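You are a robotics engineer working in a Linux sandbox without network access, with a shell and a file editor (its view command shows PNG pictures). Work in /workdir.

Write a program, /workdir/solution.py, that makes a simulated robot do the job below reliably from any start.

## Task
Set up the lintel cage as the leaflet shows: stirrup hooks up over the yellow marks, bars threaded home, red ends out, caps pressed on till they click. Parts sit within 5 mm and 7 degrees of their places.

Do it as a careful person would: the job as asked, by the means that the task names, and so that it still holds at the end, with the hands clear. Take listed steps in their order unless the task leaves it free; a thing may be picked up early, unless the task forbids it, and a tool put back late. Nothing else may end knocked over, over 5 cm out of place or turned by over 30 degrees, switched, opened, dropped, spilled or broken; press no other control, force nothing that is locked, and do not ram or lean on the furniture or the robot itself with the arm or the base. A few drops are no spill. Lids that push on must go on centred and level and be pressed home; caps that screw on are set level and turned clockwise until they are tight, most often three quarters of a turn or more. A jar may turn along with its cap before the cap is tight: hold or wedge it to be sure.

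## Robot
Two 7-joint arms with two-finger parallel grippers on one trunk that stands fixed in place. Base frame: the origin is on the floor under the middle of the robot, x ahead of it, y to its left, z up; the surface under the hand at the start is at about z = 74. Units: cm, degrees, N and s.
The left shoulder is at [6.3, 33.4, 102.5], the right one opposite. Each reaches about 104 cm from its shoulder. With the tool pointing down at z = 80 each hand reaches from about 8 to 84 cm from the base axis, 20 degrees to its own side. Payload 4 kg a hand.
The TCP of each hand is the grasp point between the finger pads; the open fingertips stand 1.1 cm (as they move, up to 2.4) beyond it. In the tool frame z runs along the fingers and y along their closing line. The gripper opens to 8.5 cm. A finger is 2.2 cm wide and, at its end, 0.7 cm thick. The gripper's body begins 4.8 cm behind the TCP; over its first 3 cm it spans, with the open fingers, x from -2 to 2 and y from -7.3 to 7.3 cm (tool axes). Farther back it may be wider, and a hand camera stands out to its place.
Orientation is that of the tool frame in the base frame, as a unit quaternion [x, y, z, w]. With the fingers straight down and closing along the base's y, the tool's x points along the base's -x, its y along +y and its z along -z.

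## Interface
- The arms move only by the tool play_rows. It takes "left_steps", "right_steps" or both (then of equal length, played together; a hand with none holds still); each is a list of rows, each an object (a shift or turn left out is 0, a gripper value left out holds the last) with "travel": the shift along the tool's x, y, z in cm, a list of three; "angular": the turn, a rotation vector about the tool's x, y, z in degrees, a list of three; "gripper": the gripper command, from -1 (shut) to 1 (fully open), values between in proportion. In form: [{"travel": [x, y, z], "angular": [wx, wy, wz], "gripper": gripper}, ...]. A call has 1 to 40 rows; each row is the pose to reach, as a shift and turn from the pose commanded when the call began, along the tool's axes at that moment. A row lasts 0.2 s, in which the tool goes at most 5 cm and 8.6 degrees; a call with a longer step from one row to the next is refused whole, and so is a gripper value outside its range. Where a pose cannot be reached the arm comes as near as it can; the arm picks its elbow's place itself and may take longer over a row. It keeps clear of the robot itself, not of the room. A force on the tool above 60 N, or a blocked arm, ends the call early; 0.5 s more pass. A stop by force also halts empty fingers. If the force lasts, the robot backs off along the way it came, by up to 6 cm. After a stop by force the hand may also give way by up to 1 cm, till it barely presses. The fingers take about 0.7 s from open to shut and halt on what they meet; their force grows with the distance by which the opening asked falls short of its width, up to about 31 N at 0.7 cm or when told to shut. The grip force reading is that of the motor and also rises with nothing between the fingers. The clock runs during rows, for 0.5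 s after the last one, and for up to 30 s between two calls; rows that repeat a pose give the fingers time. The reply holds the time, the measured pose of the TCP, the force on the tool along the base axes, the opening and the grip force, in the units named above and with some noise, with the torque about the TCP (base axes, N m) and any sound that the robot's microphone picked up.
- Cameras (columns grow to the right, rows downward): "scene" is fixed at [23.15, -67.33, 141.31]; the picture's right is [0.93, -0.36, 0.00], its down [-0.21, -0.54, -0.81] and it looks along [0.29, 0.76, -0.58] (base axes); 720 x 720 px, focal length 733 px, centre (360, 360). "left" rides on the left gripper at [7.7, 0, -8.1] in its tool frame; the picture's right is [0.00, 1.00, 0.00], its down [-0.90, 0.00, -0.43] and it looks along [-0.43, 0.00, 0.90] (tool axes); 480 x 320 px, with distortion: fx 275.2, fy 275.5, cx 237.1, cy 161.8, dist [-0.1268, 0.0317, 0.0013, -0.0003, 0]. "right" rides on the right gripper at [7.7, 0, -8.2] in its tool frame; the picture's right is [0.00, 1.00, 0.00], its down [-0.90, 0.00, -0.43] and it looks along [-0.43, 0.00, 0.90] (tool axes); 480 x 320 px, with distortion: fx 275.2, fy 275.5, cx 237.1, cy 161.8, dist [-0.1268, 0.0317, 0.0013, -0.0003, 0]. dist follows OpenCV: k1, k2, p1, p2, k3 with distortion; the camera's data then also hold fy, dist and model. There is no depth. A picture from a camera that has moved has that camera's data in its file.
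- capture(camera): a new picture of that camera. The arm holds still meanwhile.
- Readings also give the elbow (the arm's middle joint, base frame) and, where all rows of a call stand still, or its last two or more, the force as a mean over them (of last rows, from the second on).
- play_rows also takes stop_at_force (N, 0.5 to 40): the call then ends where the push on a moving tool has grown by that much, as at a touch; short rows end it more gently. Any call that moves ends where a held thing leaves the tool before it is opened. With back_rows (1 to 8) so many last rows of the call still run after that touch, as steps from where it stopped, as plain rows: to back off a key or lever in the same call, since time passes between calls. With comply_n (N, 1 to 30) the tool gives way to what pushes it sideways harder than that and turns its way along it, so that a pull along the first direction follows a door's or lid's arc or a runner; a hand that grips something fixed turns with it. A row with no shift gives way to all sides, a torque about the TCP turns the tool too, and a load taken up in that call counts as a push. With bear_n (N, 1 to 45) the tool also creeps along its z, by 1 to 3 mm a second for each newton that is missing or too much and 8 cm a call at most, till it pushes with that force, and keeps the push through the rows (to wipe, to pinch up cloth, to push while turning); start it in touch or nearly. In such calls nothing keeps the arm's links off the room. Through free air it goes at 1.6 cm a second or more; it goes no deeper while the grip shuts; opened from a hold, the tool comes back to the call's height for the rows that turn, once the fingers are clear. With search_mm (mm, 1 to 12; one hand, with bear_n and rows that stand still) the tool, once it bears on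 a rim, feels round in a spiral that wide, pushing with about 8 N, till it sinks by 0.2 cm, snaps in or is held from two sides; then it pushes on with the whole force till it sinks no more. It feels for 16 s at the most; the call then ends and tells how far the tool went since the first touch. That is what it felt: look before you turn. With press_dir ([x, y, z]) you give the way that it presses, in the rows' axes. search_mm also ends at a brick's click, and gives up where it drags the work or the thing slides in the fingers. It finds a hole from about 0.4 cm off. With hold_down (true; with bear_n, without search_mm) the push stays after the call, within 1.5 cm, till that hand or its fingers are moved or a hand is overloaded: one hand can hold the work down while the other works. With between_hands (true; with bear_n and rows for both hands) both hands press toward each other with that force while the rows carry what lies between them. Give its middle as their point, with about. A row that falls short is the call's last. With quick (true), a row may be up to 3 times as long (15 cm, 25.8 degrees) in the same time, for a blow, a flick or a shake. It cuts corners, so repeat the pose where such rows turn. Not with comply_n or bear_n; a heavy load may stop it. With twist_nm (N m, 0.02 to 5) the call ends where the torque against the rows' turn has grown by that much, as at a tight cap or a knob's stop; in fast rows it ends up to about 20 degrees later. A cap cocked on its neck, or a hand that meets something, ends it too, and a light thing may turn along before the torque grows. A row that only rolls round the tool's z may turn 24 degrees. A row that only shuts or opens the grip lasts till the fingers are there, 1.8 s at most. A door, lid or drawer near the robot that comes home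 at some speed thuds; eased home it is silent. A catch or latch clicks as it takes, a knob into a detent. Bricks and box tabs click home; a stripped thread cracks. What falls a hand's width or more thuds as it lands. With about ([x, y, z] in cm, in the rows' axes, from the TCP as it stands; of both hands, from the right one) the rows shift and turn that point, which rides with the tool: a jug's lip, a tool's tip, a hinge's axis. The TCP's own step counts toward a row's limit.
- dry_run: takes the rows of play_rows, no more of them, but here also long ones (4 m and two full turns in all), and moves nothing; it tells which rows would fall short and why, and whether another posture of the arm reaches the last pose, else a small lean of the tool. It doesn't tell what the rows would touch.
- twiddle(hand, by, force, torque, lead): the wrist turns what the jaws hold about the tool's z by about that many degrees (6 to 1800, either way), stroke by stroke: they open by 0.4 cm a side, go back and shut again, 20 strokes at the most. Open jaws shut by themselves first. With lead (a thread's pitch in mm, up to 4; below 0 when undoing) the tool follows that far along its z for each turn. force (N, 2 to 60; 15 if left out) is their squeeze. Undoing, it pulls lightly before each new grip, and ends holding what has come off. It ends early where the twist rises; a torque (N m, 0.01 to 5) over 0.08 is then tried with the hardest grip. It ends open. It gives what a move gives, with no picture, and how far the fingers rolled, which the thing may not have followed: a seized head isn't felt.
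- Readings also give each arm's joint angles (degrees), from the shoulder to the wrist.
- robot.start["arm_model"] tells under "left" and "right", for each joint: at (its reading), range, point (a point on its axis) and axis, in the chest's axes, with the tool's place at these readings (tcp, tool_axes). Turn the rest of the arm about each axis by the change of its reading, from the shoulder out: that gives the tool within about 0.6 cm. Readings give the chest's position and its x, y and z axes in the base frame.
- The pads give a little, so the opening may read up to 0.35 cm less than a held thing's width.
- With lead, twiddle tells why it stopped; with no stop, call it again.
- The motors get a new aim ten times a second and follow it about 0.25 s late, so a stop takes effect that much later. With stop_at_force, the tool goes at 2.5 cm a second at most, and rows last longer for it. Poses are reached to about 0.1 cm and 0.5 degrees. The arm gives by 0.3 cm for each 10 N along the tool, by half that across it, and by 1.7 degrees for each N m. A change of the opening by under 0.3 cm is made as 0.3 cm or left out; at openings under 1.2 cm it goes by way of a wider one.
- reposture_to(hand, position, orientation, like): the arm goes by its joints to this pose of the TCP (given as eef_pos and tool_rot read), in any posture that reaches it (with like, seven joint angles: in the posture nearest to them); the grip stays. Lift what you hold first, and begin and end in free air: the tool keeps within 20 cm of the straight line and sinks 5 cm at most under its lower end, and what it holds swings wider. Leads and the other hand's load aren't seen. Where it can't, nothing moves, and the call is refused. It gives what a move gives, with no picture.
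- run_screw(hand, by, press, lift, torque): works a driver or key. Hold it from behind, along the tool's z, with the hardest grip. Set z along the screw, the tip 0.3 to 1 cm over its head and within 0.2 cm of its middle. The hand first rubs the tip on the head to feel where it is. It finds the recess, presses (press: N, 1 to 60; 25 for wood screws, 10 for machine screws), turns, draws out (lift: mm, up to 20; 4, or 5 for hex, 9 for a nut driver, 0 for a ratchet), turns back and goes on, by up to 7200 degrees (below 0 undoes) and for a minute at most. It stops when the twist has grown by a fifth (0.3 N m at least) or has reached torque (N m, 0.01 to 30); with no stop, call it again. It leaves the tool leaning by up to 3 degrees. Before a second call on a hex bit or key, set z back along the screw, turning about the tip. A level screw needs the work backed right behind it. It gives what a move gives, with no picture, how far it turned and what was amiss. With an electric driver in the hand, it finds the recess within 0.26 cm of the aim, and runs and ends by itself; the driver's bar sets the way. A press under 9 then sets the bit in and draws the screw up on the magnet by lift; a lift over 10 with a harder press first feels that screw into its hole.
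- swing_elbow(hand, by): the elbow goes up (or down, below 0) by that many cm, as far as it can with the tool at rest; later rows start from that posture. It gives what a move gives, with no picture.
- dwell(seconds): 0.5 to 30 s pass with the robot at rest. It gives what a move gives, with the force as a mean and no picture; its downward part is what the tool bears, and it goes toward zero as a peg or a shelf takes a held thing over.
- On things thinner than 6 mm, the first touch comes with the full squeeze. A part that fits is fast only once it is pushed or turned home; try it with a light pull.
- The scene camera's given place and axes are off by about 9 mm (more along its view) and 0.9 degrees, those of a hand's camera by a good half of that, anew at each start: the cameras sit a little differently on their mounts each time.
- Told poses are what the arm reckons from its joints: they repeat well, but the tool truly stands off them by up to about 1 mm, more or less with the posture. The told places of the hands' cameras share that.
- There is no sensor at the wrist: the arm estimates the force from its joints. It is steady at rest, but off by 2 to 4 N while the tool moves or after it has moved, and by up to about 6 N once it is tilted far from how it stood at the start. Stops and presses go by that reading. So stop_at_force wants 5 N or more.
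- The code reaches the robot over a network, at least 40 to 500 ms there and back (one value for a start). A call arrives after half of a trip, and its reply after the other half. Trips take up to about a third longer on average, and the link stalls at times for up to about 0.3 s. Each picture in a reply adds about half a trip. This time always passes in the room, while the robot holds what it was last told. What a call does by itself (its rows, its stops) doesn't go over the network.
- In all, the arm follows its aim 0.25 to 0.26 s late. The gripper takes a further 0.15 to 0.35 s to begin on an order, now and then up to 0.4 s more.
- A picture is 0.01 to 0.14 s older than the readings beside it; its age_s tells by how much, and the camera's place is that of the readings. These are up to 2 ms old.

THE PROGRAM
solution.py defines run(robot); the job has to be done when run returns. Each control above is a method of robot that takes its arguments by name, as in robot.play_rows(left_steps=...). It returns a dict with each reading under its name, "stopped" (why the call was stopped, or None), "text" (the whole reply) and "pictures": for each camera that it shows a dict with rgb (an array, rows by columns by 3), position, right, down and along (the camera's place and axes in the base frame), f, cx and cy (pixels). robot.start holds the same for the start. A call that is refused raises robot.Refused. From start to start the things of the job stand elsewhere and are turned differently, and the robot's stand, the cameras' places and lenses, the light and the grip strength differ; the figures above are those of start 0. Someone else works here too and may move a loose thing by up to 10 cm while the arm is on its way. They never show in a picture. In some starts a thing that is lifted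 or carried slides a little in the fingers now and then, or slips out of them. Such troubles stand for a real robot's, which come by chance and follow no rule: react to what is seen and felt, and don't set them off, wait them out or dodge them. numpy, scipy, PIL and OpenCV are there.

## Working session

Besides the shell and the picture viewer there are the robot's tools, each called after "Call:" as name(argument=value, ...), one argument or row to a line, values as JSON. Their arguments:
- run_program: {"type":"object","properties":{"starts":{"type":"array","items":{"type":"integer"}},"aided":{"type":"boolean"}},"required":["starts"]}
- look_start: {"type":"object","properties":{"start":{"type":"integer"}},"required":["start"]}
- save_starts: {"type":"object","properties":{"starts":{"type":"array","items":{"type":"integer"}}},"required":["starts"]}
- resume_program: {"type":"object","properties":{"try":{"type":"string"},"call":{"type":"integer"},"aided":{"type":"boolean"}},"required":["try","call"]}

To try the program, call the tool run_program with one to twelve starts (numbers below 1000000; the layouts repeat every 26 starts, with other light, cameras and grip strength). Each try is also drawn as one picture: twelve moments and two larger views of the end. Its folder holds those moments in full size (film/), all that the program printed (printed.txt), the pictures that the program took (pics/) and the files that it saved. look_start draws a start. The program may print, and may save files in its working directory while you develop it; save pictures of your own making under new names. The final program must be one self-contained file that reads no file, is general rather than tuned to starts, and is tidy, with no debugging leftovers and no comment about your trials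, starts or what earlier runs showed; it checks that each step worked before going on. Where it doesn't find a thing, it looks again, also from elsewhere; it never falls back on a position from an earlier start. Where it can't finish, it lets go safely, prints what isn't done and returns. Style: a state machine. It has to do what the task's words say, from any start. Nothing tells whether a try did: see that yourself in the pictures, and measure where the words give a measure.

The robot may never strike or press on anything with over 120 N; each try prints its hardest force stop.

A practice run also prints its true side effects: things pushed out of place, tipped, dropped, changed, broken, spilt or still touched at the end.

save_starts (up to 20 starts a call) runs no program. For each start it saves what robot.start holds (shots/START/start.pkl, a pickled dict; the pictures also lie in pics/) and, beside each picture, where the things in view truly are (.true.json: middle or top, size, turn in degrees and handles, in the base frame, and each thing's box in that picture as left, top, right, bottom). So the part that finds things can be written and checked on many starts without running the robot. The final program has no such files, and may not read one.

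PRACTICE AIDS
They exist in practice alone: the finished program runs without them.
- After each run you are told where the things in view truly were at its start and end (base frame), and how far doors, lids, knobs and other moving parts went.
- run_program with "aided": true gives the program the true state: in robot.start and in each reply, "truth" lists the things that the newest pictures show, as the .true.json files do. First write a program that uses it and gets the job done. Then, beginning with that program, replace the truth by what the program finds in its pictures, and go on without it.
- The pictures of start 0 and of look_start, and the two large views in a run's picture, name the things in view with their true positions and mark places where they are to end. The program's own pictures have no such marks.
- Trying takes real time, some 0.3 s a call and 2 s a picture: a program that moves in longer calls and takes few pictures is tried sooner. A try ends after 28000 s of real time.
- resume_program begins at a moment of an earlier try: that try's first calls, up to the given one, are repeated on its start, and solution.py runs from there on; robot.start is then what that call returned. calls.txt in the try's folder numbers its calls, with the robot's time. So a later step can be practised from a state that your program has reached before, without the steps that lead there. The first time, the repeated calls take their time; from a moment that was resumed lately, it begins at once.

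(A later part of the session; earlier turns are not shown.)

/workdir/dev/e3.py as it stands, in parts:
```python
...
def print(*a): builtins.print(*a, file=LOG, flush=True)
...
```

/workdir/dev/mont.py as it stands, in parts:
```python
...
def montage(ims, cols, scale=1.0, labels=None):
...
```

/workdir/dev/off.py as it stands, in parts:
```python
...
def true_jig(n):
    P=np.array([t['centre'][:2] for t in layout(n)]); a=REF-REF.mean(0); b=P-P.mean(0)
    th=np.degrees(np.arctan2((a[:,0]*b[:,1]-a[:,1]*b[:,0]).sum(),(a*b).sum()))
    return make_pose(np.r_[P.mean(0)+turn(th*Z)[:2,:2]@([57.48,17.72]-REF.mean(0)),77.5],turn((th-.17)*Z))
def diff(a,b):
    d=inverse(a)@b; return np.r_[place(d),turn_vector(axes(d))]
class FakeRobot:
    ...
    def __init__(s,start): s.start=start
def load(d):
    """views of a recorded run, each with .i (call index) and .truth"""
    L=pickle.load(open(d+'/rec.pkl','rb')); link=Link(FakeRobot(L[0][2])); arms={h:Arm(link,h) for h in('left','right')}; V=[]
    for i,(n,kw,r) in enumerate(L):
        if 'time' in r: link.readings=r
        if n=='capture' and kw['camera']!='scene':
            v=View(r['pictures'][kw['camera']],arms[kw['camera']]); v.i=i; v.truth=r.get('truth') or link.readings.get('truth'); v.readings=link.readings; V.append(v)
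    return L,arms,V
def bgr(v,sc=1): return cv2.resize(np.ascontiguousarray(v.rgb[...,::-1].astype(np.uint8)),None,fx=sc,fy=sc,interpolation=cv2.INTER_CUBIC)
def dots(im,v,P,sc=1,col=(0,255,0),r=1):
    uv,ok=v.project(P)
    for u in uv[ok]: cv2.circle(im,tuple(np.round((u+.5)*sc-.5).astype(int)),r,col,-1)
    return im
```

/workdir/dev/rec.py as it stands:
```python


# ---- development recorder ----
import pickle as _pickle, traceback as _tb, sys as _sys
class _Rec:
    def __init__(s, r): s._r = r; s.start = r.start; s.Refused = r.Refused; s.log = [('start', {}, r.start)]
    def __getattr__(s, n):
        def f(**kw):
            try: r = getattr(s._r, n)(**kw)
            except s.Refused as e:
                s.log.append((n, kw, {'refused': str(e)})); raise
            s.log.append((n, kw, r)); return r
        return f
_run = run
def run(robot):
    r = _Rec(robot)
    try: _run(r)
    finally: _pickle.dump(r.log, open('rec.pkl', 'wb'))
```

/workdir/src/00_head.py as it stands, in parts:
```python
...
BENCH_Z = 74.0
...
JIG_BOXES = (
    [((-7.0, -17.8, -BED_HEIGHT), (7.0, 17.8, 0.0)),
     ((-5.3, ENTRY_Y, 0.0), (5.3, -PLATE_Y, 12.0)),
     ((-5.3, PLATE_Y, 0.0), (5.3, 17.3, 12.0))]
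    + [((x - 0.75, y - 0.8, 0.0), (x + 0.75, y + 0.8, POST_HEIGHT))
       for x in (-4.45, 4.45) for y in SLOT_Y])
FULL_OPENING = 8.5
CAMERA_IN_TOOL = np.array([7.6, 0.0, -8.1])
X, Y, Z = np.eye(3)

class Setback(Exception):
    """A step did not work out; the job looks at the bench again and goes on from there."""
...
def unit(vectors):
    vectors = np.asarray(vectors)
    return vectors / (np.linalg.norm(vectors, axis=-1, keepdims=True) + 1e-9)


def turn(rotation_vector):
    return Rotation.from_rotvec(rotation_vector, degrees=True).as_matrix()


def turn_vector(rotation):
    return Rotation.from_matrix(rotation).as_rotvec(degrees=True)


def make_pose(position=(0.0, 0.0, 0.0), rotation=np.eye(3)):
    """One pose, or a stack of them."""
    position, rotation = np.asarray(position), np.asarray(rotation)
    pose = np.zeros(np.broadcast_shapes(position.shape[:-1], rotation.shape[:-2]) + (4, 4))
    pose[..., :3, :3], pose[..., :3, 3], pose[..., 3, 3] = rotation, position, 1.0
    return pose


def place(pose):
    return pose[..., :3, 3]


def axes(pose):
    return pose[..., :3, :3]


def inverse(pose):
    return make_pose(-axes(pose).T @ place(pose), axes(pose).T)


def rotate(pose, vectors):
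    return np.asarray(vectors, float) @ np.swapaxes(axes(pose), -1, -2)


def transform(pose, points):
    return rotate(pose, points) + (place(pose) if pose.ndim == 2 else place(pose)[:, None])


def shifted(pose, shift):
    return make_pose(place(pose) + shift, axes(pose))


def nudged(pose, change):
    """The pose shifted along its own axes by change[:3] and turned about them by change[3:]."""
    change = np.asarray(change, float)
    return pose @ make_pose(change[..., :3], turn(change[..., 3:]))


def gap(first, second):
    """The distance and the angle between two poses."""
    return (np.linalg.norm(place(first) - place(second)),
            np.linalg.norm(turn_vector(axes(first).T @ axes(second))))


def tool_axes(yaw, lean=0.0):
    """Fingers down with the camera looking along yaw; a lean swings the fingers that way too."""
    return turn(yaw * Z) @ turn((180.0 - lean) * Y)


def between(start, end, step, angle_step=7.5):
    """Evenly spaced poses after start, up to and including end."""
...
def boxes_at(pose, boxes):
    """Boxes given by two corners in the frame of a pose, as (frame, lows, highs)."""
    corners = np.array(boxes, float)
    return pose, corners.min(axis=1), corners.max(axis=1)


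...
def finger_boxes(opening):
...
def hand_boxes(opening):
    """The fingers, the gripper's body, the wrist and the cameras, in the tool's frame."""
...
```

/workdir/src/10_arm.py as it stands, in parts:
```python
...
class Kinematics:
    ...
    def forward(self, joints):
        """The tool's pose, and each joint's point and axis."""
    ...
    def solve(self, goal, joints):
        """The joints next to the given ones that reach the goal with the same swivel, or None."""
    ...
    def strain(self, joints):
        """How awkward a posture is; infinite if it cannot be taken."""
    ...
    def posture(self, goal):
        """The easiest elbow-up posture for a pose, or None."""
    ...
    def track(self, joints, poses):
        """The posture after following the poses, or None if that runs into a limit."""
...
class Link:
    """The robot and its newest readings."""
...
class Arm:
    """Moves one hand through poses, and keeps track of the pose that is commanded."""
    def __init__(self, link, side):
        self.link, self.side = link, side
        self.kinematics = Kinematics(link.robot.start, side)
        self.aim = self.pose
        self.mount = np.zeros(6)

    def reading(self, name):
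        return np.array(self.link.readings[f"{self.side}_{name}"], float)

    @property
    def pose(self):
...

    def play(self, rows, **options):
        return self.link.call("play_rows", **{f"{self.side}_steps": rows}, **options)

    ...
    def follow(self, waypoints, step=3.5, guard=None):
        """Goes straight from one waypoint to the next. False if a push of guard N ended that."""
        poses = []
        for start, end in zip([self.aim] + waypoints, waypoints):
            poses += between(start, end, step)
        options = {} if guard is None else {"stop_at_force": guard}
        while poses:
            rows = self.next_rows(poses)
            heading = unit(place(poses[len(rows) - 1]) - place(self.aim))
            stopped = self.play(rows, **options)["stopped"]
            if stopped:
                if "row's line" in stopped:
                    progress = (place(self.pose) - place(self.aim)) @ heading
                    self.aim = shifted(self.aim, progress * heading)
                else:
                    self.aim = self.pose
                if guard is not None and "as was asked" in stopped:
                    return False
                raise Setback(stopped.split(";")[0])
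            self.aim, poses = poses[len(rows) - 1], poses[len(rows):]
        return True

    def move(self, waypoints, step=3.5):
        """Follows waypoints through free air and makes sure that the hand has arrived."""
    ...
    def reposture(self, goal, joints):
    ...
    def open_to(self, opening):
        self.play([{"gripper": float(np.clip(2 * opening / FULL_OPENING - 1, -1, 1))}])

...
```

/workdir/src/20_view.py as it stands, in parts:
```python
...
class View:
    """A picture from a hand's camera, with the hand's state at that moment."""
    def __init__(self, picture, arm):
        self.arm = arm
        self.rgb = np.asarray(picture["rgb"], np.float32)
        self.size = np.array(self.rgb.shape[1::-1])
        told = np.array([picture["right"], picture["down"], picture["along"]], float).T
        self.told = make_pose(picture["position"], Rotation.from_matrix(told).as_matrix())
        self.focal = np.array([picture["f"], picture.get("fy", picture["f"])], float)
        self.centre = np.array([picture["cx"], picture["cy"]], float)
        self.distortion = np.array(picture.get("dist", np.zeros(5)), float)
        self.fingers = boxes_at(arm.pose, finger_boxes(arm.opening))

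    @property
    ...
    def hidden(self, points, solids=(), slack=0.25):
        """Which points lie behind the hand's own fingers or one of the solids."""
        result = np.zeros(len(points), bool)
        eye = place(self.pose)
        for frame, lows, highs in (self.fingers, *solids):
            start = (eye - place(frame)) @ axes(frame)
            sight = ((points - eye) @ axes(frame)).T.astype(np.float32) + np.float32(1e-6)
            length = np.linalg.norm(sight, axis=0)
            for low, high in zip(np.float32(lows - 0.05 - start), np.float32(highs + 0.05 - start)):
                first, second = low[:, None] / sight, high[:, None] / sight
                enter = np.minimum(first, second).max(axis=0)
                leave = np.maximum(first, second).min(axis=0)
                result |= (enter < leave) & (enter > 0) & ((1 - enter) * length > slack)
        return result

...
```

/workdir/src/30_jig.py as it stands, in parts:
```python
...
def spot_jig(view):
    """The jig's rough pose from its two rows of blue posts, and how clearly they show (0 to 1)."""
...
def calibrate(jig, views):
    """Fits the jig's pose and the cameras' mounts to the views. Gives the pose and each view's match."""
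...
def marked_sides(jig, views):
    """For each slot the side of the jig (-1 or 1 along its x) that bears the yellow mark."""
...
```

View /workdir/start0/pics/000_scene.png

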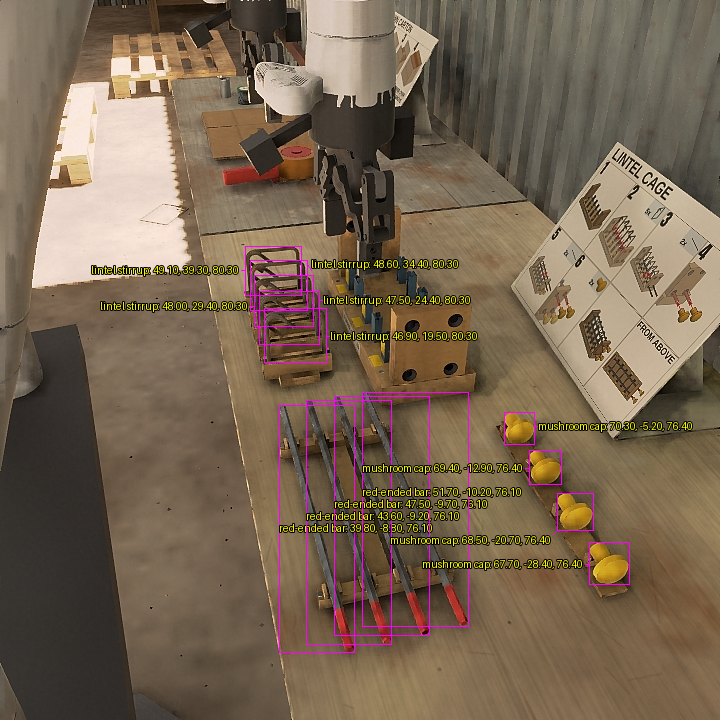

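```bash
cd /workdir && cat > dev/t6.py <<'E'
exec(open('dev/off.py').read())
for n in range(26):
    j=true_jig(n)
    for c in ['scene','left','right']:
        T=[t for t in json.load(open(f'/workdir/shots/{n%26}/pics/000_{c}.true.json'))['things'] if t['name'] not in('lintel stirrup','red-ended bar','mushroom cap')]
        if T: 
            for t in T: print(n,place(j)[:2],round(turn_vector(axes(j))[2],1),t['name'],transform(inverse(j),t['centre']),t['size'],round(t['yaw']-turn_vector(axes(j))[2]),t.get('tilt'),t.get('foot_top_z'))
            break
E
python dev/t6.py; cat dev/mont.py dev/kin0.py | head -70; python - <<'E'
import pickle
d=pickle.load(open('/workdir/shots/0/start.pkl','rb')); print(d['arm_model']['left']['range'])
E
```

```text
18 [67.45 15.44] -5.9 short ribbed bar [ -5.57 -94.82  -1.4 ] [1.0, 1.0, 21.0] -90 90 [75.5, 76.7]
18 [67.45 15.44] -5.9 short ribbed bar [ -5.53 -99.04  -1.4 ] [1.0, 1.0, 21.0] -90 90 [75.5, 76.7]
import sys, pickle, cv2, numpy as np
def montage(ims, cols, scale=1.0, labels=None):
    ims=[cv2.resize(i,None,fx=scale,fy=scale,interpolation=cv2.INTER_CUBIC if scale>1 else cv2.INTER_AREA) for i in ims]
    H=max(i.shape[0] for i in ims); W=max(i.shape[1] for i in ims)
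    out=np.zeros((H*((len(ims)+cols-1)//cols),W*cols,3),np.uint8)
    for k,i in enumerate(ims):
        i=i.copy()
        if labels: cv2.putText(i,str(labels[k]),(4,16),0,0.5,(0,255,0),1,cv2.LINE_AA)
        out[k//cols*H:k//cols*H+i.shape[0],k%cols*W:k%cols*W+i.shape[1]]=i
    return out
if __name__=='__main__':
    S=pickle.load(open(sys.argv[1]+'/shots.pkl','rb'))
    idx=eval(sys.argv[2]); cols=int(sys.argv[3]); sc=float(sys.argv[4])
    cv2.imwrite(sys.argv[5],montage([np.ascontiguousarray(S[i]['rgb'][...,::-1]) for i in idx],cols,sc,[f"{i} {S[i].get('tag','')}" for i in idx]))
class Kin:
    def __init__(s, start, h):
        m = start['arm_model'][h]
        C = np.array(start['chest axes'], float).T; c = np.array(start['chest position'], float)
        s.q0 = np.array(m['at'], float); s.lim = np.array(m['range'], float)
        s.pt = np.array(m['point']) @ C.T + c
        s.ax = np.array(m['axis']) @ C.T; s.ax /= np.linalg.norm(s.ax, axis=1)[:, None]
        s.tcp = C @ m['tcp'] + c; s.R = C @ np.array(m['tool_axes']).T
        s.K = [np.array([[0, -a[2], a[1]], [a[2], 0, -a[0]], [-a[1], a[0], 0]]) for a in s.ax]
        s.K2 = [k @ k for k in s.K]
    def fk(s, q):
        R = np.eye(3); t = np.zeros(3); P = np.empty((7, 3)); A = np.empty((7, 3))
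        for i, a in enumerate(np.radians(q - s.q0)):
            P[i] = R @ s.pt[i] + t; A[i] = R @ s.ax[i]
            R = R @ (np.eye(3) + np.sin(a) * s.K[i] + (1 - np.cos(a)) * s.K2[i])
            t = P[i] - R @ s.pt[i]
        return R @ s.tcp + t, R @ s.R, P, A
    def ik(s, p, R, q3):
        d = np.array(p) - 31 * R[:, 2] - s.pt[1]
        q = np.array([np.degrees(np.arctan2(d[1], d[0])) * s.ax[0, 2] + 0.5 * q3, 35, q3, 80, 0, 65, 0.])
        _, Q, _, A = s.fk(q)
        q[6] = Rot.from_matrix(R @ Q.T).as_rotvec(degrees=True) @ A[6]
        free = [0, 1, 3, 4, 5, 6]
        for it in range(40):
            x, Q, P, A = s.fk(q)
            e = np.r_[p - x, 30 * Rot.from_matrix(R @ Q.T).as_rotvec()]
            if np.abs(e).max() < 0.02: return (q + 180) % 360 - 180
            J = np.c_[np.cross(A, x - P), 30 * A].T[:, free]
            dq = np.degrees(J.T @ np.linalg.solve(J @ J.T + np.eye(6), e))
            q[free] += dq * min(1, 25 / np.abs(dq).max())
        return None
    def best(s, p, R, sign=0):
        out = []
        for q3 in range(-75, 76, 15):
            q = s.ik(np.array(p, float), R, q3)
            if q is None or q[6] * sign < -90: continue
            mar = np.minimum(q - s.lim[:, 0], s.lim[:, 1] - q)
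            if mar.min() < 2: continue
            out.append(((q3 / 60) ** 2 + (np.maximum(0, 35 - mar) ** 2).sum() / 150, q))
        return min(out, key=lambda c: c[0])[1] if out else None

def post(g, h, p, R, sign=0):
    k = Kin(g.r.start, h); q = k.best(p, R, sign)
    g.last = g.r.reposture_to(hand=h, position=list(map(float, p)), orientation=Rot.from_matrix(R).as_quat().tolist(), like=q.tolist())
    g.cmd[h] = (np.array(p, float), R); x, Q = g.pose(h)
    print(f"t={g.last['time']:.1f}", h, 'post', p, 'err', np.round(x - p, 2), np.round(Rot.from_matrix(Q @ R.T).as_rotvec(degrees=True), 2), 'like', np.round(q), 'got', g.last[h + '_joint angles'], g.last['stopped'])
[[-175.0, 175.0], [-126.0, 126.0], [-175.0, 175.0], [2.0, 145.0], [-175.0, 175.0], [-117.0, 117.0], [-175.0, 175.0]]
```

```bash
cd /workdir && cat > dev/t6.py <<'E'
exec(open('dev/off.py').read())
ims=[];lab=[]
for n in (0,2,3,5,7,9,11,13,17,19,21,24):
    j=true_jig(n); d=pickle.load(open(f'shots/{n}/start.pkl','rb')); link=Link(FakeRobot(d))
    v=View(d['pictures']['scene'],Arm(link,'left')); im=bgr(v)
    for y in range(-50,21,10):
        P=np.array([[13.6+s/np.tan(np.radians(55)),y,-3.5+s] for s in np.arange(0,27,1.)]); dots(im,v,transform(j,P),col=(0,0,255) if y==0 else (0,255,0),r=2)
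    ims.append(im);lab.append(n)
cv2.imwrite('v/a.png',montage(ims,4,.55,lab))
E
python dev/t6.py
```

```text
(no output)
```

View /workdir/v/a.png

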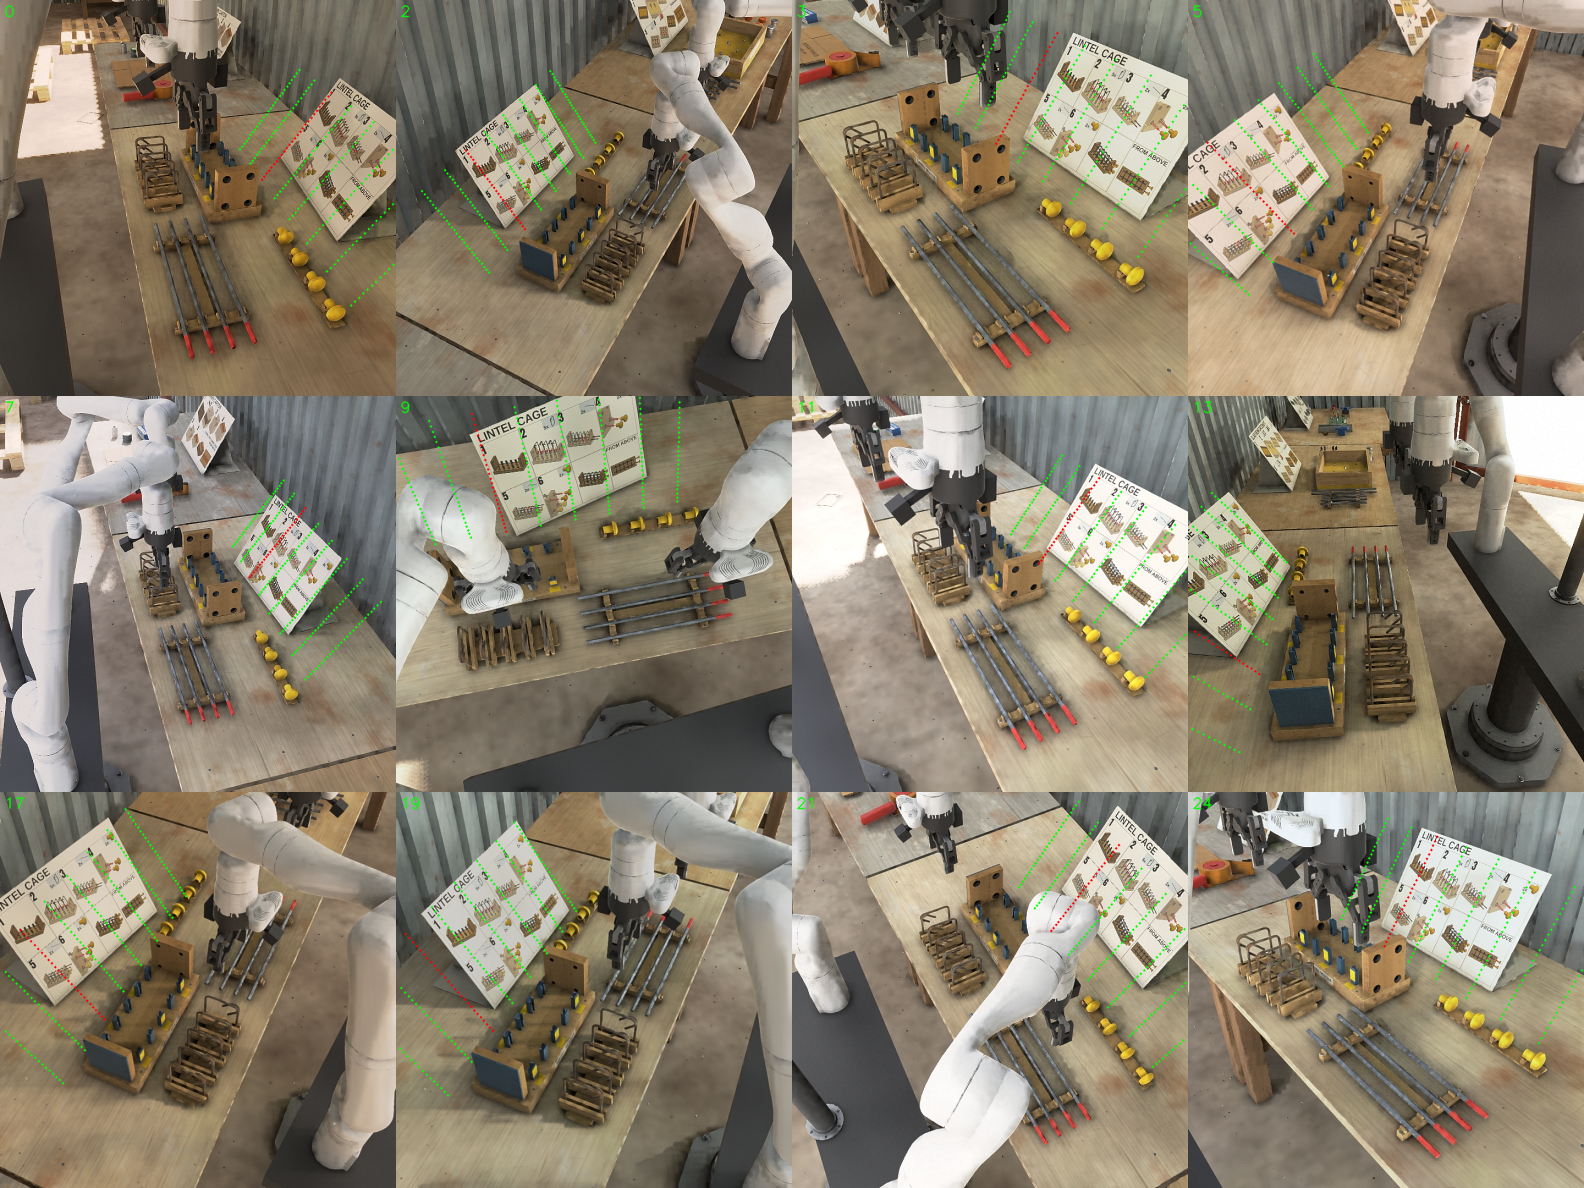

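```bash
cd /workdir && python - <<'E'
import re
s=open('src/10_arm.py').read()
s=s.replace('''        self.mount = np.zeros(6)

''','''        self.mount = np.zeros(6)
        self.other = None
        self.load = None
        self.load_in_tool = None

''')
s=s.replace('''    def play(self, rows, **options):''','''    def solids(self, pose):
        """The hand and what it holds, with the tool at a pose."""
        solids = [boxes_at(pose, hand_boxes(self.opening))]
        if self.load:
            solids.append(boxes_at(pose @ self.load_in_tool, self.load.BOXES))
        return solids

    def play(self, rows, **options):''')
open('src/10_arm.py','w').write(s)
s=open('src/20_view.py').read()
s=s.replace('''        self.fingers = boxes_at(arm.pose, finger_boxes(arm.opening))
''','''        self.hands = [boxes_at(arm.pose, finger_boxes(arm.opening)),
                      boxes_at(arm.other.pose, hand_boxes(arm.other.opening))]
''').replace('(self.fingers, *solids)','(*self.hands, *solids)').replace("behind the hand's own fingers or","behind a hand or")
open('src/20_view.py','w').write(s)
s=open('dev/off.py').read()
s=s.replace("arms={h:Arm(link,h) for h in('left','right')}; V=[]","arms=pair(link); V=[]")
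s=s.replace("def load(d):","def pair(link):\n    a={h:Arm(link,h) for h in('left','right')}; a['left'].other,a['right'].other=a['right'],a['left']; return a\ndef load(d):")
open('dev/off.py','w').write(s)
E
cat > src/50_room.py <<'E'
# ---------------------------------------------------------------------------- the bench

def surface(solid, spacing=0.6):
    """Points that cover the faces of a solid's boxes."""
    frame, lows, highs = solid
    points = []
    for low, high in zip(lows, highs):
        counts = np.ceil((high - low) / spacing).astype(int) + 1
        grid = np.stack(np.meshgrid(*map(np.linspace, low, high, counts)), axis=-1).reshape(-1, 3)
        points.append(grid[((grid == low) | (grid == high)).any(axis=1)])
    return transform(frame, np.concatenate(points))


def clearance(solids, obstacles):
    """How far the solids stay from the obstacle points and from the bench top, up to 3 cm."""
    least = 3.0
    for frame, lows, highs in solids:
        up = frame[2, :3]
        lowest = frame[2, 3] + np.minimum(lows * up, highs * up).sum(axis=1).min()
        local = (obstacles - place(frame)) @ axes(frame)
        for axis in (1, 0, 2):
            local = local[(local[:, axis] > lows[:, axis].min() - least)
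                          & (local[:, axis] < highs[:, axis].max() + least)]
        outside = np.maximum(lows[:, None] - local, local - highs[:, None]).max(axis=2)
        least = min(lowest - BENCH_Z, outside.min(initial=least))
    return least


class Bench:
    """What stands on the bench, and how the hands get about above it."""

    SAFE_Z = 106.0

    def __init__(self):
        self.fixtures = []
        self.fixture_points = np.zeros((0, 3))
        self.parts = []

    def add_fixture(self, solid, spacing=0.6):
        self.fixtures.append(solid)
        self.fixture_points = np.r_[self.fixture_points, surface(solid, spacing)]

    def part_solids(self, *left_out):
        return [boxes_at(part.pose, part.BOXES) for part in self.parts
                if part.pose is not None and part not in left_out]

    def solids(self, *left_out):
        return self.fixtures + self.part_solids(*left_out)

    def obstacles(self, arm, *left_out):
        """Points on all that an arm must not touch."""
        return np.concatenate([self.fixture_points]
                              + [surface(solid) for solid in self.part_solids(*left_out)]
                              + [surface(solid, 2.0) for solid in arm.other.solids(arm.other.pose)])

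    def route(self, arm, goal, halfway):
        """The lowest clear way to the goal: up, across by way of the halfway axes, and down."""
        obstacles, start = self.obstacles(arm), arm.aim

        def free(waypoints, margin):
            return all(clearance(arm.solids(pose), obstacles) > margin
                       for first, second in zip(waypoints, waypoints[1:])
                       for pose in between(first, second, 1.2, 4.0))

        def raised(pose, height):
            return shifted(pose, max(0.0, height - pose[2, 3]) * Z)

        tight = min(1.2, *(clearance(arm.solids(pose), obstacles) for pose in (start, goal))) - 0.4
        for height in np.arange(min(start[2, 3], goal[2, 3]), 135.0, 1.5):
            top, end = raised(start, height), raised(goal, height)
            across = [top, make_pose((place(top) + place(end)) / 2, halfway), end]
            if free(across, 1.0) and free([start, top], tight) and free([end, goal], tight):
                return across + [goal]
        raise Setback(f"no clear way for the {arm.side} hand")

    def travel(self, arm, goal, joints=None):
        """Takes a hand through free air to a pose, and the arm into an easy posture."""
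        kinematics = arm.kinematics
        joints = kinematics.posture(goal) if joints is None else joints
        if joints is None:
            raise Setback(f"out of the {arm.side} arm's reach")
        halfway = axes(arm.aim) @ turn(turn_vector(axes(arm.aim).T @ axes(goal)) / 2)
        if abs(joints[6] - arm.joints[6]) > 120:
            by_joints = axes(kinematics.forward((arm.joints + joints) / 2)[0])
            fingers = unit(arm.aim[:3, 2] + goal[:3, 2])
            halfway = turn(np.degrees(np.cross(by_joints[:, 2], fingers))) @ by_joints
        waypoints = self.route(arm, goal, halfway)
        poses = [pose for first, second in zip([arm.aim] + waypoints, waypoints)
                 for pose in between(first, second, 6.0, 15.0)]
        reached = kinematics.track(arm.joints, poses)
        if (reached is None or np.abs(reached - joints).max() > 70
                or kinematics.strain(reached) > kinematics.strain(joints) + 1.5):
            above = [shifted(pose, max(0.0, self.SAFE_Z - pose[2, 3]) * Z) for pose in (arm.aim, goal)]
            above_joints = kinematics.solve(above[1], joints)
            arm.follow(above[:1])
            arm.reposture(above[1], joints if above_joints is None else above_joints)
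            waypoints = [goal]
        arm.move(waypoints)

    def viewpoint(self, arm, eye, target):
        """The handiest tool pose that puts the arm's camera at the eye, looking at the target."""
        along = unit(target - eye)
        right = unit(np.cross(along, Z + 0.01 * X))
        camera = make_pose(eye, np.array([right, np.cross(along, right), along]).T)
        obstacles, best = self.obstacles(arm), (np.inf, None)
        for roll in range(0, 360, 30):
            pose = nudged(camera, (0, 0, 0, 0, 0, roll)) @ inverse(CAMERA_IN_TOOL)
            if pose[2, 2] > -0.3 or clearance(arm.solids(pose), obstacles) < 2.5:
                continue
            joints = arm.kinematics.posture(pose)
            if joints is not None:
                cost = arm.kinematics.strain(joints) + np.abs(joints - arm.joints).max() / 120
                best = min(best, (cost, pose), key=lambda choice: choice[0])
        return best[1]

    def look(self, arm, target, offsets):
        """Pictures of a target from those of the offsets that the arm's camera can get to."""
        views = []
        for offset in offsets:
            pose = self.viewpoint(arm, target + offset, target)
            if pose is not None:
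                self.travel(arm, pose)
                views.append(arm.look())
        return views


E
python - <<'E'
s=open('/workdir/src/00_head.py').read()
s=s.replace("CAMERA_IN_TOOL = np.array([7.6, 0.0, -8.1])\n","""CAMERA_IN_TOOL = np.array([[0.0, -0.9028, -0.43, 7.7],
                           [1.0, 0.0, 0.0, 0.0],
                           [0.0, -0.43, 0.9028, -8.1],
                           [0.0, 0.0, 0.0, 1.0]])
""")
open('/workdir/src/00_head.py','w').write(s)
s=open('/workdir/src/10_arm.py').read()
s=s.replace('''            poses += between(start, end, step)
        options''','''            if max(gap(start, end)) > 0.005:
                poses += between(start, end, step)
        options''')
open('/workdir/src/10_arm.py','w').write(s)
E
cat > dev/build.sh <<'E'
#!/bin/bash
# usage: build.sh [extra dev files...]   (no args: final program)
cd /workdir; cat src/*.py "$@" > solution.py; python -m py_compile solution.py && wc -l solution.py
E
chmod +x dev/build.sh
cat > dev/t7.py <<'E'
exec(open('dev/off.py').read())
d=pickle.load(open('shots/0/start.pkl','rb')); link=Link(FakeRobot(d)); A=pair(link)
for n in range(6):
    d=pickle.load(open(f'shots/{n}/start.pkl','rb')); link=Link(FakeRobot(d)); A=pair(link)
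    for h in A: print(diff(CAMERA_IN_TOOL,inverse(A[h].pose)@View(d['pictures'][h],A[h]).told))
AROUND=[(-4,0,32),(-20,0,25),(-4,-20,25),(14,0,29),(-4,20,25)]
for n in (0,3,11,13,18,21):
    d=pickle.load(open(f'shots/{n}/start.pkl','rb')); link=Link(FakeRobot(d)); A=pair(link); j=true_jig(n)
    B=Bench(); B.add_fixture(boxes_at(j,JIG_BOXES)); B.obstacles=lambda a:B.fixture_points
    print(n,place(j),len(B.fixture_points))
    for h,T,offs in (('left',(-8,0,3),AROUND),('right',(0,-8,5),[(0,-28,8),(-18,-28,19),(-14,-12,28),(4,-18,26)]),('right',(-6,-40,-1),1.2*np.array(AROUND)),('left',(0,-21,5),[(-24,0,16),(-22,10,18)])):
        for o in offs:
            t=time.time(); p=B.viewpoint(A[h],transform(j,np.add(T,o)),transform(j,T))
            print('  ',h,o,None if p is None else (transform(inverse(j),place(p)).round(),A[h].kinematics.posture(p).round()),round(time.time()-t,2))
E
python dev/t7.py | cut -c1-170 | sed 's/array//g' | awk 'NR<=30 || /None/ || /^[0-9]/'
```

```text
[ 0.03  0.02  0.03 -0.03 -0.1  -0.02]
[ 0.06  0.17  0.02  0.07 -0.05  0.04]
[ 0.05  0.02  0.04  0.04  0.07 -0.12]
[ 0.06  0.16  0.01 -0.01  0.1  -0.18]
[ 0.05  0.05  0.03  0.04 -0.09  0.03]
[ 0.04  0.17  0.04 -0.01 -0.   -0.02]
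[ 0.01  0.02  0.03 -0.06 -0.03  0.02]
[ 0.02  0.18  0.03  0.01  0.04 -0.04]
[ 0.01  0.05 -0.01 -0.08 -0.09 -0.13]
[ 0.06  0.15  0.01 -0.08 -0.1  -0.08]
[ 0.05  0.03 -0.01  0.06 -0.03 -0.1 ]
[ 0.06  0.17  0.01  0.08 -0.09 -0.1 ]
0 [65.09 24.5  77.5 ] 7222
   left (-4, 0, 32) (([-11.,  -3.,  24.]), ([  28.,   28.,    0.,   81.,   27.,   77., -121.])) 0.05
   left (-20, 0, 25) (([-19.,   2.,  22.]), ([-62.,  23., -75., 111.,  15.,  46., 143.])) 0.16
   left (-4, -20, 25) (([-13., -15.,  18.]), ([  68.,   49.,   20.,   85.,   43.,   79., -108.])) 0.06
   left (14, 0, 29) (([-2.,  0., 24.]), ([ 8., 39.,  0., 55., -0., 86., -1.])) 0.03
   left (-4, 20, 25) (([-10.,  11.,  22.]), ([-12.,  30.,   0.,  78., -14.,  75., -79.])) 0.06
   right (0, -28, 8) (([ -2., -25.,  13.]), ([ 12.,  41.,   0., 102., -89.,  41., -13.])) 0.01
   right (-18, -28, 19) (([-14., -26.,  21.]), ([ -3.,  26., -60., 114.,  76.,  32., 146.])) 0.05
   right (-14, -12, 28) (([ -7., -18.,  25.]), ([ 27.,  36.,   0.,  67., -28.,  62., 142.])) 0.06
   right (4, -18, 26) (([  3., -23.,  20.]), ([  7.,  55.,   0.,  61., -64.,  77., 112.])) 0.03
   right [-4.8  0.  38.4] (([ -8., -43.,  27.]), ([  4.,  26.,   0.,  78., -23.,  79., 116.])) 0.05
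   right [-24.   0.  30.] (([-21., -38.,  23.]), ([ 48.,  15.,   0., 101.,  22.,  66., 142.])) 0.12
   right [ -4.8 -24.   30. ] (([-10., -60.,  19.]), ([-53.,  40., -20., 107., -51.,  70., 141.])) 0.08
   right [16.8  0.  34.8] (([  3., -42.,  26.]), ([  8.,  42.,   0.,  49., -13.,  89.,  12.])) 0.03
   right [-4.8 24.  30. ] (([-11., -25.,  23.]), ([47., 38.,  0., 64., 21., 81., 19.])) 0.02
   left (-24, 0, 16) (([-13., -21.,  18.]), ([ 43.,  19.,   0., 110.,  37.,  30., 114.])) 0.08
   left (-22, 10, 18) (([-12., -14.,  19.]), ([  27.,   17.,   20.,  113.,  -53.,   37., -143.])) 0.09
3 [57.48 17.72 77.5 ] 7222
11 [71.46 16.58 77.5 ] 7222
13 [70.75 15.3  77.5 ] 7222
18 [67.45 15.44 77.5 ] 7222
21 [58.42 28.63 77.5 ] 7222
```

```bash
cd /workdir && cat > dev/d1.py <<'E'
import builtins, traceback
LOG = open('log.txt', 'w')
np.set_printoptions(suppress=True, precision=2, linewidth=190)
def print(*a): builtins.print(*a, file=LOG, flush=True)
REF = np.array([[40.0,30.7],[40,25.7],[40,20.7],[40,15.7],[39.9,10.7],[35.9,-18.1],[39.8,-18.1],[43.8,-18.2],[47.9,-18.2],[65.9,-11.2],[65.9,-19],[65.8,-26.8],[65.8,-34.6]])
AROUND=np.array([(-4,-20,25),(-4,0,32),(14,0,29),(-4,20,25),(-18,0,26)],float)
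class P:
    def __init__(s,pose,B): s.pose=pose; s.BOXES=B
def run(robot):
    try: main(robot)
    except Exception: print(traceback.format_exc()); builtins.print('EXC')
def main(robot):
    link=Link(robot); L,R=Arm(link,'left'),Arm(link,'right'); L.other,R.other=R,L
    rng=np.random.default_rng(int(abs(L.pose[0,3])*1000))
    v0=View(robot.start['pictures']['left'],L); s,jig=spot_jig(v0); jig,_=calibrate(jig,[v0]); L.mount=np.zeros(6)
    def bench():
        B=Bench(); B.add_fixture(boxes_at(jig,JIG_BOXES)); B.add_fixture(boxes_at(nudged(jig,(13,0,-3.5,0,35,0)),[((0,-46,0),(.5,18,33))]),1.5); return B
    B=bench(); B.add_fixture(boxes_at(jig,[((-30,-60,8),(12,20,8.5))]),1.5)
    J=lambda *p: transform(jig,p)
    V=B.look(R,J(-6,-40,-1),rotate(jig,1.2*AROUND[::-1]))
    VL=B.look(L,J(-8,0,3),rotate(jig,AROUND))
    B.travel(L,make_pose(J(-14,20,28),tool_axes(180)))
    VR=B.look(R,J(0,-8,5),rotate(jig,[(-14,-12,28),(4,-18,26),(0,-28,12),(-16,-28,20)]))
    jig,m=calibrate(jig,VL+VR); print('jig',place(jig),turn_vector(axes(jig)),np.array(m),L.mount,R.mount,marked_sides(jig,VL+VR))
    yaw=turn_vector(axes(jig))[2]; B=bench()
    def near(name,p):
        c=[t for t in link.readings['truth']+robot.start['truth'] if name in t['name']]
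        q=np.array(min(c,key=lambda t:np.linalg.norm(np.array(t['centre'])-p))['centre'])
        return q if np.linalg.norm(q-p)<1.5 else p
    at=lambda p: make_pose(p,axes(jig))
    S=[P(at(near('stirrup',J(-17.5,y,2.75))),[((-4.5,-.5,-5.5),(4.5,.5,5.5))]) for y in (13,8,3,-2,-7)]
    Bs=[P(at(near('bar',J(x,-35.9,-1.4))),[((-.55,-19.5,-.55),(.55,19.5,.55))]) for x in (-9.5,-13.6,-17.6,-21.5)]
    C=[P(at(near('cap',J(8.5,y,-1.1))),[((-1.9,-1.95,-1.9),(1.9,1.95,1.9))]) for y in (-28.9,-36.7,-44.5,-52.3)]
    B.parts=S+Bs+C
    def pick(arm,part,g,op,lift):
        B.travel(arm,shifted(g,5*Z)); arm.look(); arm.open_to(op); arm.move([g],1.5); arm.open_to(0)
        arm.load,arm.load_in_tool=part,inverse(g)@part.pose; part.pose=None; arm.follow([shifted(g,lift)],2); arm.look()
    def drop(arm,goal):
        f=rng.uniform(.1,1); p=between(arm.aim,goal,.3,1); arm.follow([p[int(f*(len(p)-1))]]); print('drop',f); arm.open_to(8.5); arm.load=None; arm.follow([shifted(arm.aim,8*Z)])
    for i in (0,1,2):
        k=4-i; sg=1 if k%2==0 else -1; part=S[i]
        lean=10*sg if place(jig)[0]>67 else 0
        g=part.pose@make_pose((.7,.05,6.35),tool_axes(177.6 if sg>0 else -2.4,-lean))
        pick(L,part,g,2.8,9*Z if sg>0 else 11.5*Z)
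        seat=jig@make_pose((0,SLOT_Y[k],5.55),turn((0 if sg>0 else 180)*Z))@inverse(L.load_in_tool)
        if i==2: L.follow([shifted(L.aim,3.2*Z)]); drop(L,shifted(seat,9*Z)); break
        B.travel(L,shifted(seat,6.5*Z)); L.look(); R.look()
        ok=L.follow([seat],.5,guard=10); print('seated',ok,L.joints); L.look(); R.look(); L.open_to(2.8); part.pose=seat@L.load_in_tool; L.load=None
        L.follow([shifted(seat,5*Z)]); L.open_to(8.5); L.look(); R.look()
    B.travel(R,make_pose(J(-12,-42,24),tool_axes(90+yaw,30)))
    B.look(L,J(-8,0,1),rotate(jig,AROUND))
    B.look(L,J(0,-21,5),rotate(jig,[(-24,6,19)]))
    T=tool_axes(90,30); hx,hz=rng.choice(HOLE_X),rng.choice(HOLE_Z)
    part=Bs[rng.integers(4)]; pick(R,part,part.pose@make_pose(-4.2*Y-1.3*T[:,2],T),3,4*Z-3*axes(jig)[:,1]); back=R.aim
    B.travel(R,jig@make_pose((hx,-19.2-19.5,hz))@inverse(R.load_in_tool)); R.look(); L.look(); drop(R,back)
    part=C[rng.integers(4)]; pick(R,part,part.pose@make_pose(-1.05*Y-1.3*T[:,2],T),5.5,5*Z); back=R.aim
    B.travel(R,jig@make_pose((hx,-25.5,max(hz,3)))@inverse(R.load_in_tool)); R.look(); L.look(); drop(R,back)
    B.travel(L,make_pose(J(-14,12,28),tool_axes(180)))
    B.look(R,J(-4,-38,-1),rotate(jig,1.2*AROUND[::-1]))
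    print('done',link.readings['time'])
E
dev/build.sh dev/d1.py dev/rec.py
```

```text
816 solution.py
```

Call:
run_program(
  starts=[2,11],
  aided=true,
)

```text
start 2: the program ran to its end; ended at 228 s after 136 calls; force stops 0; side effects: none; picture: runs/011_start2/film.png
truly, at the start (base frame, cm): lintel stirrup middle [49.0, 38.8, 80.3], turned -89.0 degrees; lintel stirrup middle [49.1, 33.9, 80.3], turned -89.0 degrees; lintel stirrup middle [49.2, 28.9, 80.3], turned -89.0 degrees; lintel stirrup middle [49.3, 23.9, 80.3], turned -89.0 degrees; lintel stirrup middle [49.5, 18.9, 80.3], turned -89.0 degrees; red-ended bar middle [46.3, -10.1, 76.1], turned -179.0 degrees; red-ended bar middle [50.1, -10.0, 76.1], turned 1.0 degrees; red-ended bar middle [54.1, -9.9, 76.1], turned 1.0 degrees; red-ended bar middle [58.3, -9.8, 76.1], turned -179.0 degrees; mushroom cap middle [76.0, -2.3, 76.4], turned 177.0 degrees; mushroom cap middle [76.2, -10.1, 76.4], turned 177.0 degrees; mushroom cap middle [76.4, -17.9, 76.4], turned 177.0 degrees; mushroom cap middle [76.6, -25.7, 76.4], turned 177.0 degrees
truly, at the end (base frame, cm): lintel stirrup middle [66.6, 37.3, 83.0], turned -89.0 degrees; lintel stirrup middle [66.6, 32.1, 83.0], turned 91.0 degrees; lintel stirrup middle [53.0, 28.7, 77.5], turned -136.0 degrees; lintel stirrup middle [49.3, 23.8, 80.3], turned -89.0 degrees; lintel stirrup middle [49.5, 18.9, 80.3], turned -89.0 degrees; red-ended bar middle [46.3, -10.1, 76.1], turned -179.0 degrees; red-ended bar middle [50.1, -10.0, 76.1], turned 1.0 degrees; red-ended bar middle [65.0, -12.6, 74.5], turned 1.0 degrees; red-ended bar middle [58.3, -9.8, 76.1], turned -179.0 degrees; mushroom cap middle [76.0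, -2.3, 76.4], turned -179.0 degrees; mushroom cap middle [72.2, -4.1, 75.9], turned 129.0 degrees; mushroom cap middle [76.4, -17.9, 76.4], turned 177.0 degrees; mushroom cap middle [76.6, -25.7, 76.4], turned 177.0 degrees

start 11: the program ran to its end; ended at 83 s after 54 calls; force stops 0; side effects: lintel link1 is still touched; picture: runs/011_start11/film.png
truly, at the start (base frame, cm): lintel stirrup middle [55.3, 31.2, 80.3], turned -96.0 degrees; lintel stirrup middle [54.8, 26.2, 80.3], turned -96.0 degrees; lintel stirrup middle [54.3, 21.2, 80.3], turned -96.0 degrees; lintel stirrup middle [53.8, 16.2, 80.3], turned -96.0 degrees; lintel stirrup middle [53.4, 11.3, 80.3], turned -96.0 degrees; red-ended bar middle [46.7, -17.1, 76.1], turned 174.0 degrees; red-ended bar middle [50.5, -17.5, 76.1], turned -6.0 degrees; red-ended bar middle [54.4, -17.9, 76.1], turned -6.0 degrees; red-ended bar middle [58.6, -18.3, 76.1], turned 174.0 degrees; mushroom cap middle [77.1, -13.0, 76.4], turned 170.0 degrees; mushroom cap middle [76.4, -20.8, 76.4], turned 170.0 degrees; mushroom cap middle [75.6, -28.5, 76.4], turned 170.0 degrees; mushroom cap middle [74.8, -36.3, 76.4], turned 170.0 degrees
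truly, at the end (base frame, cm): lintel stirrup middle [72.6, 27.5, 83.0], turned -96.0 degrees; lintel stirrup middle [54.8, 26.3, 91.9], turned -96.0 degrees; lintel stirrup middle [54.3, 21.2, 80.3], turned -96.0 degrees; lintel stirrup middle [53.8, 16.2, 80.3], turned -96.0 degrees; lintel stirrup middle [53.4, 11.3, 80.3], turned -96.0 degrees; red-ended bar middle [46.7, -17.1, 76.1], turned 174.0 degrees; red-ended bar middle [50.5, -17.5, 76.1], turned -6.0 degrees; red-ended bar middle [54.4, -17.9, 76.1], turned -6.0 degrees; red-ended bar middle [58.6, -18.3, 76.1], turned 174.0 degrees; mushroom cap middle [77.1, -13.0, 76.4], turned 170.0 degrees; mushroom cap middle [76.4, -20.8, 76.4], turned 170.0 degrees; mushroom cap middle [75.6, -28.5, 76.4], turned 170.0 degrees; mushroom cap middle [74.8, -36.3, 76.4], turned 170.0 degrees
EXC
```

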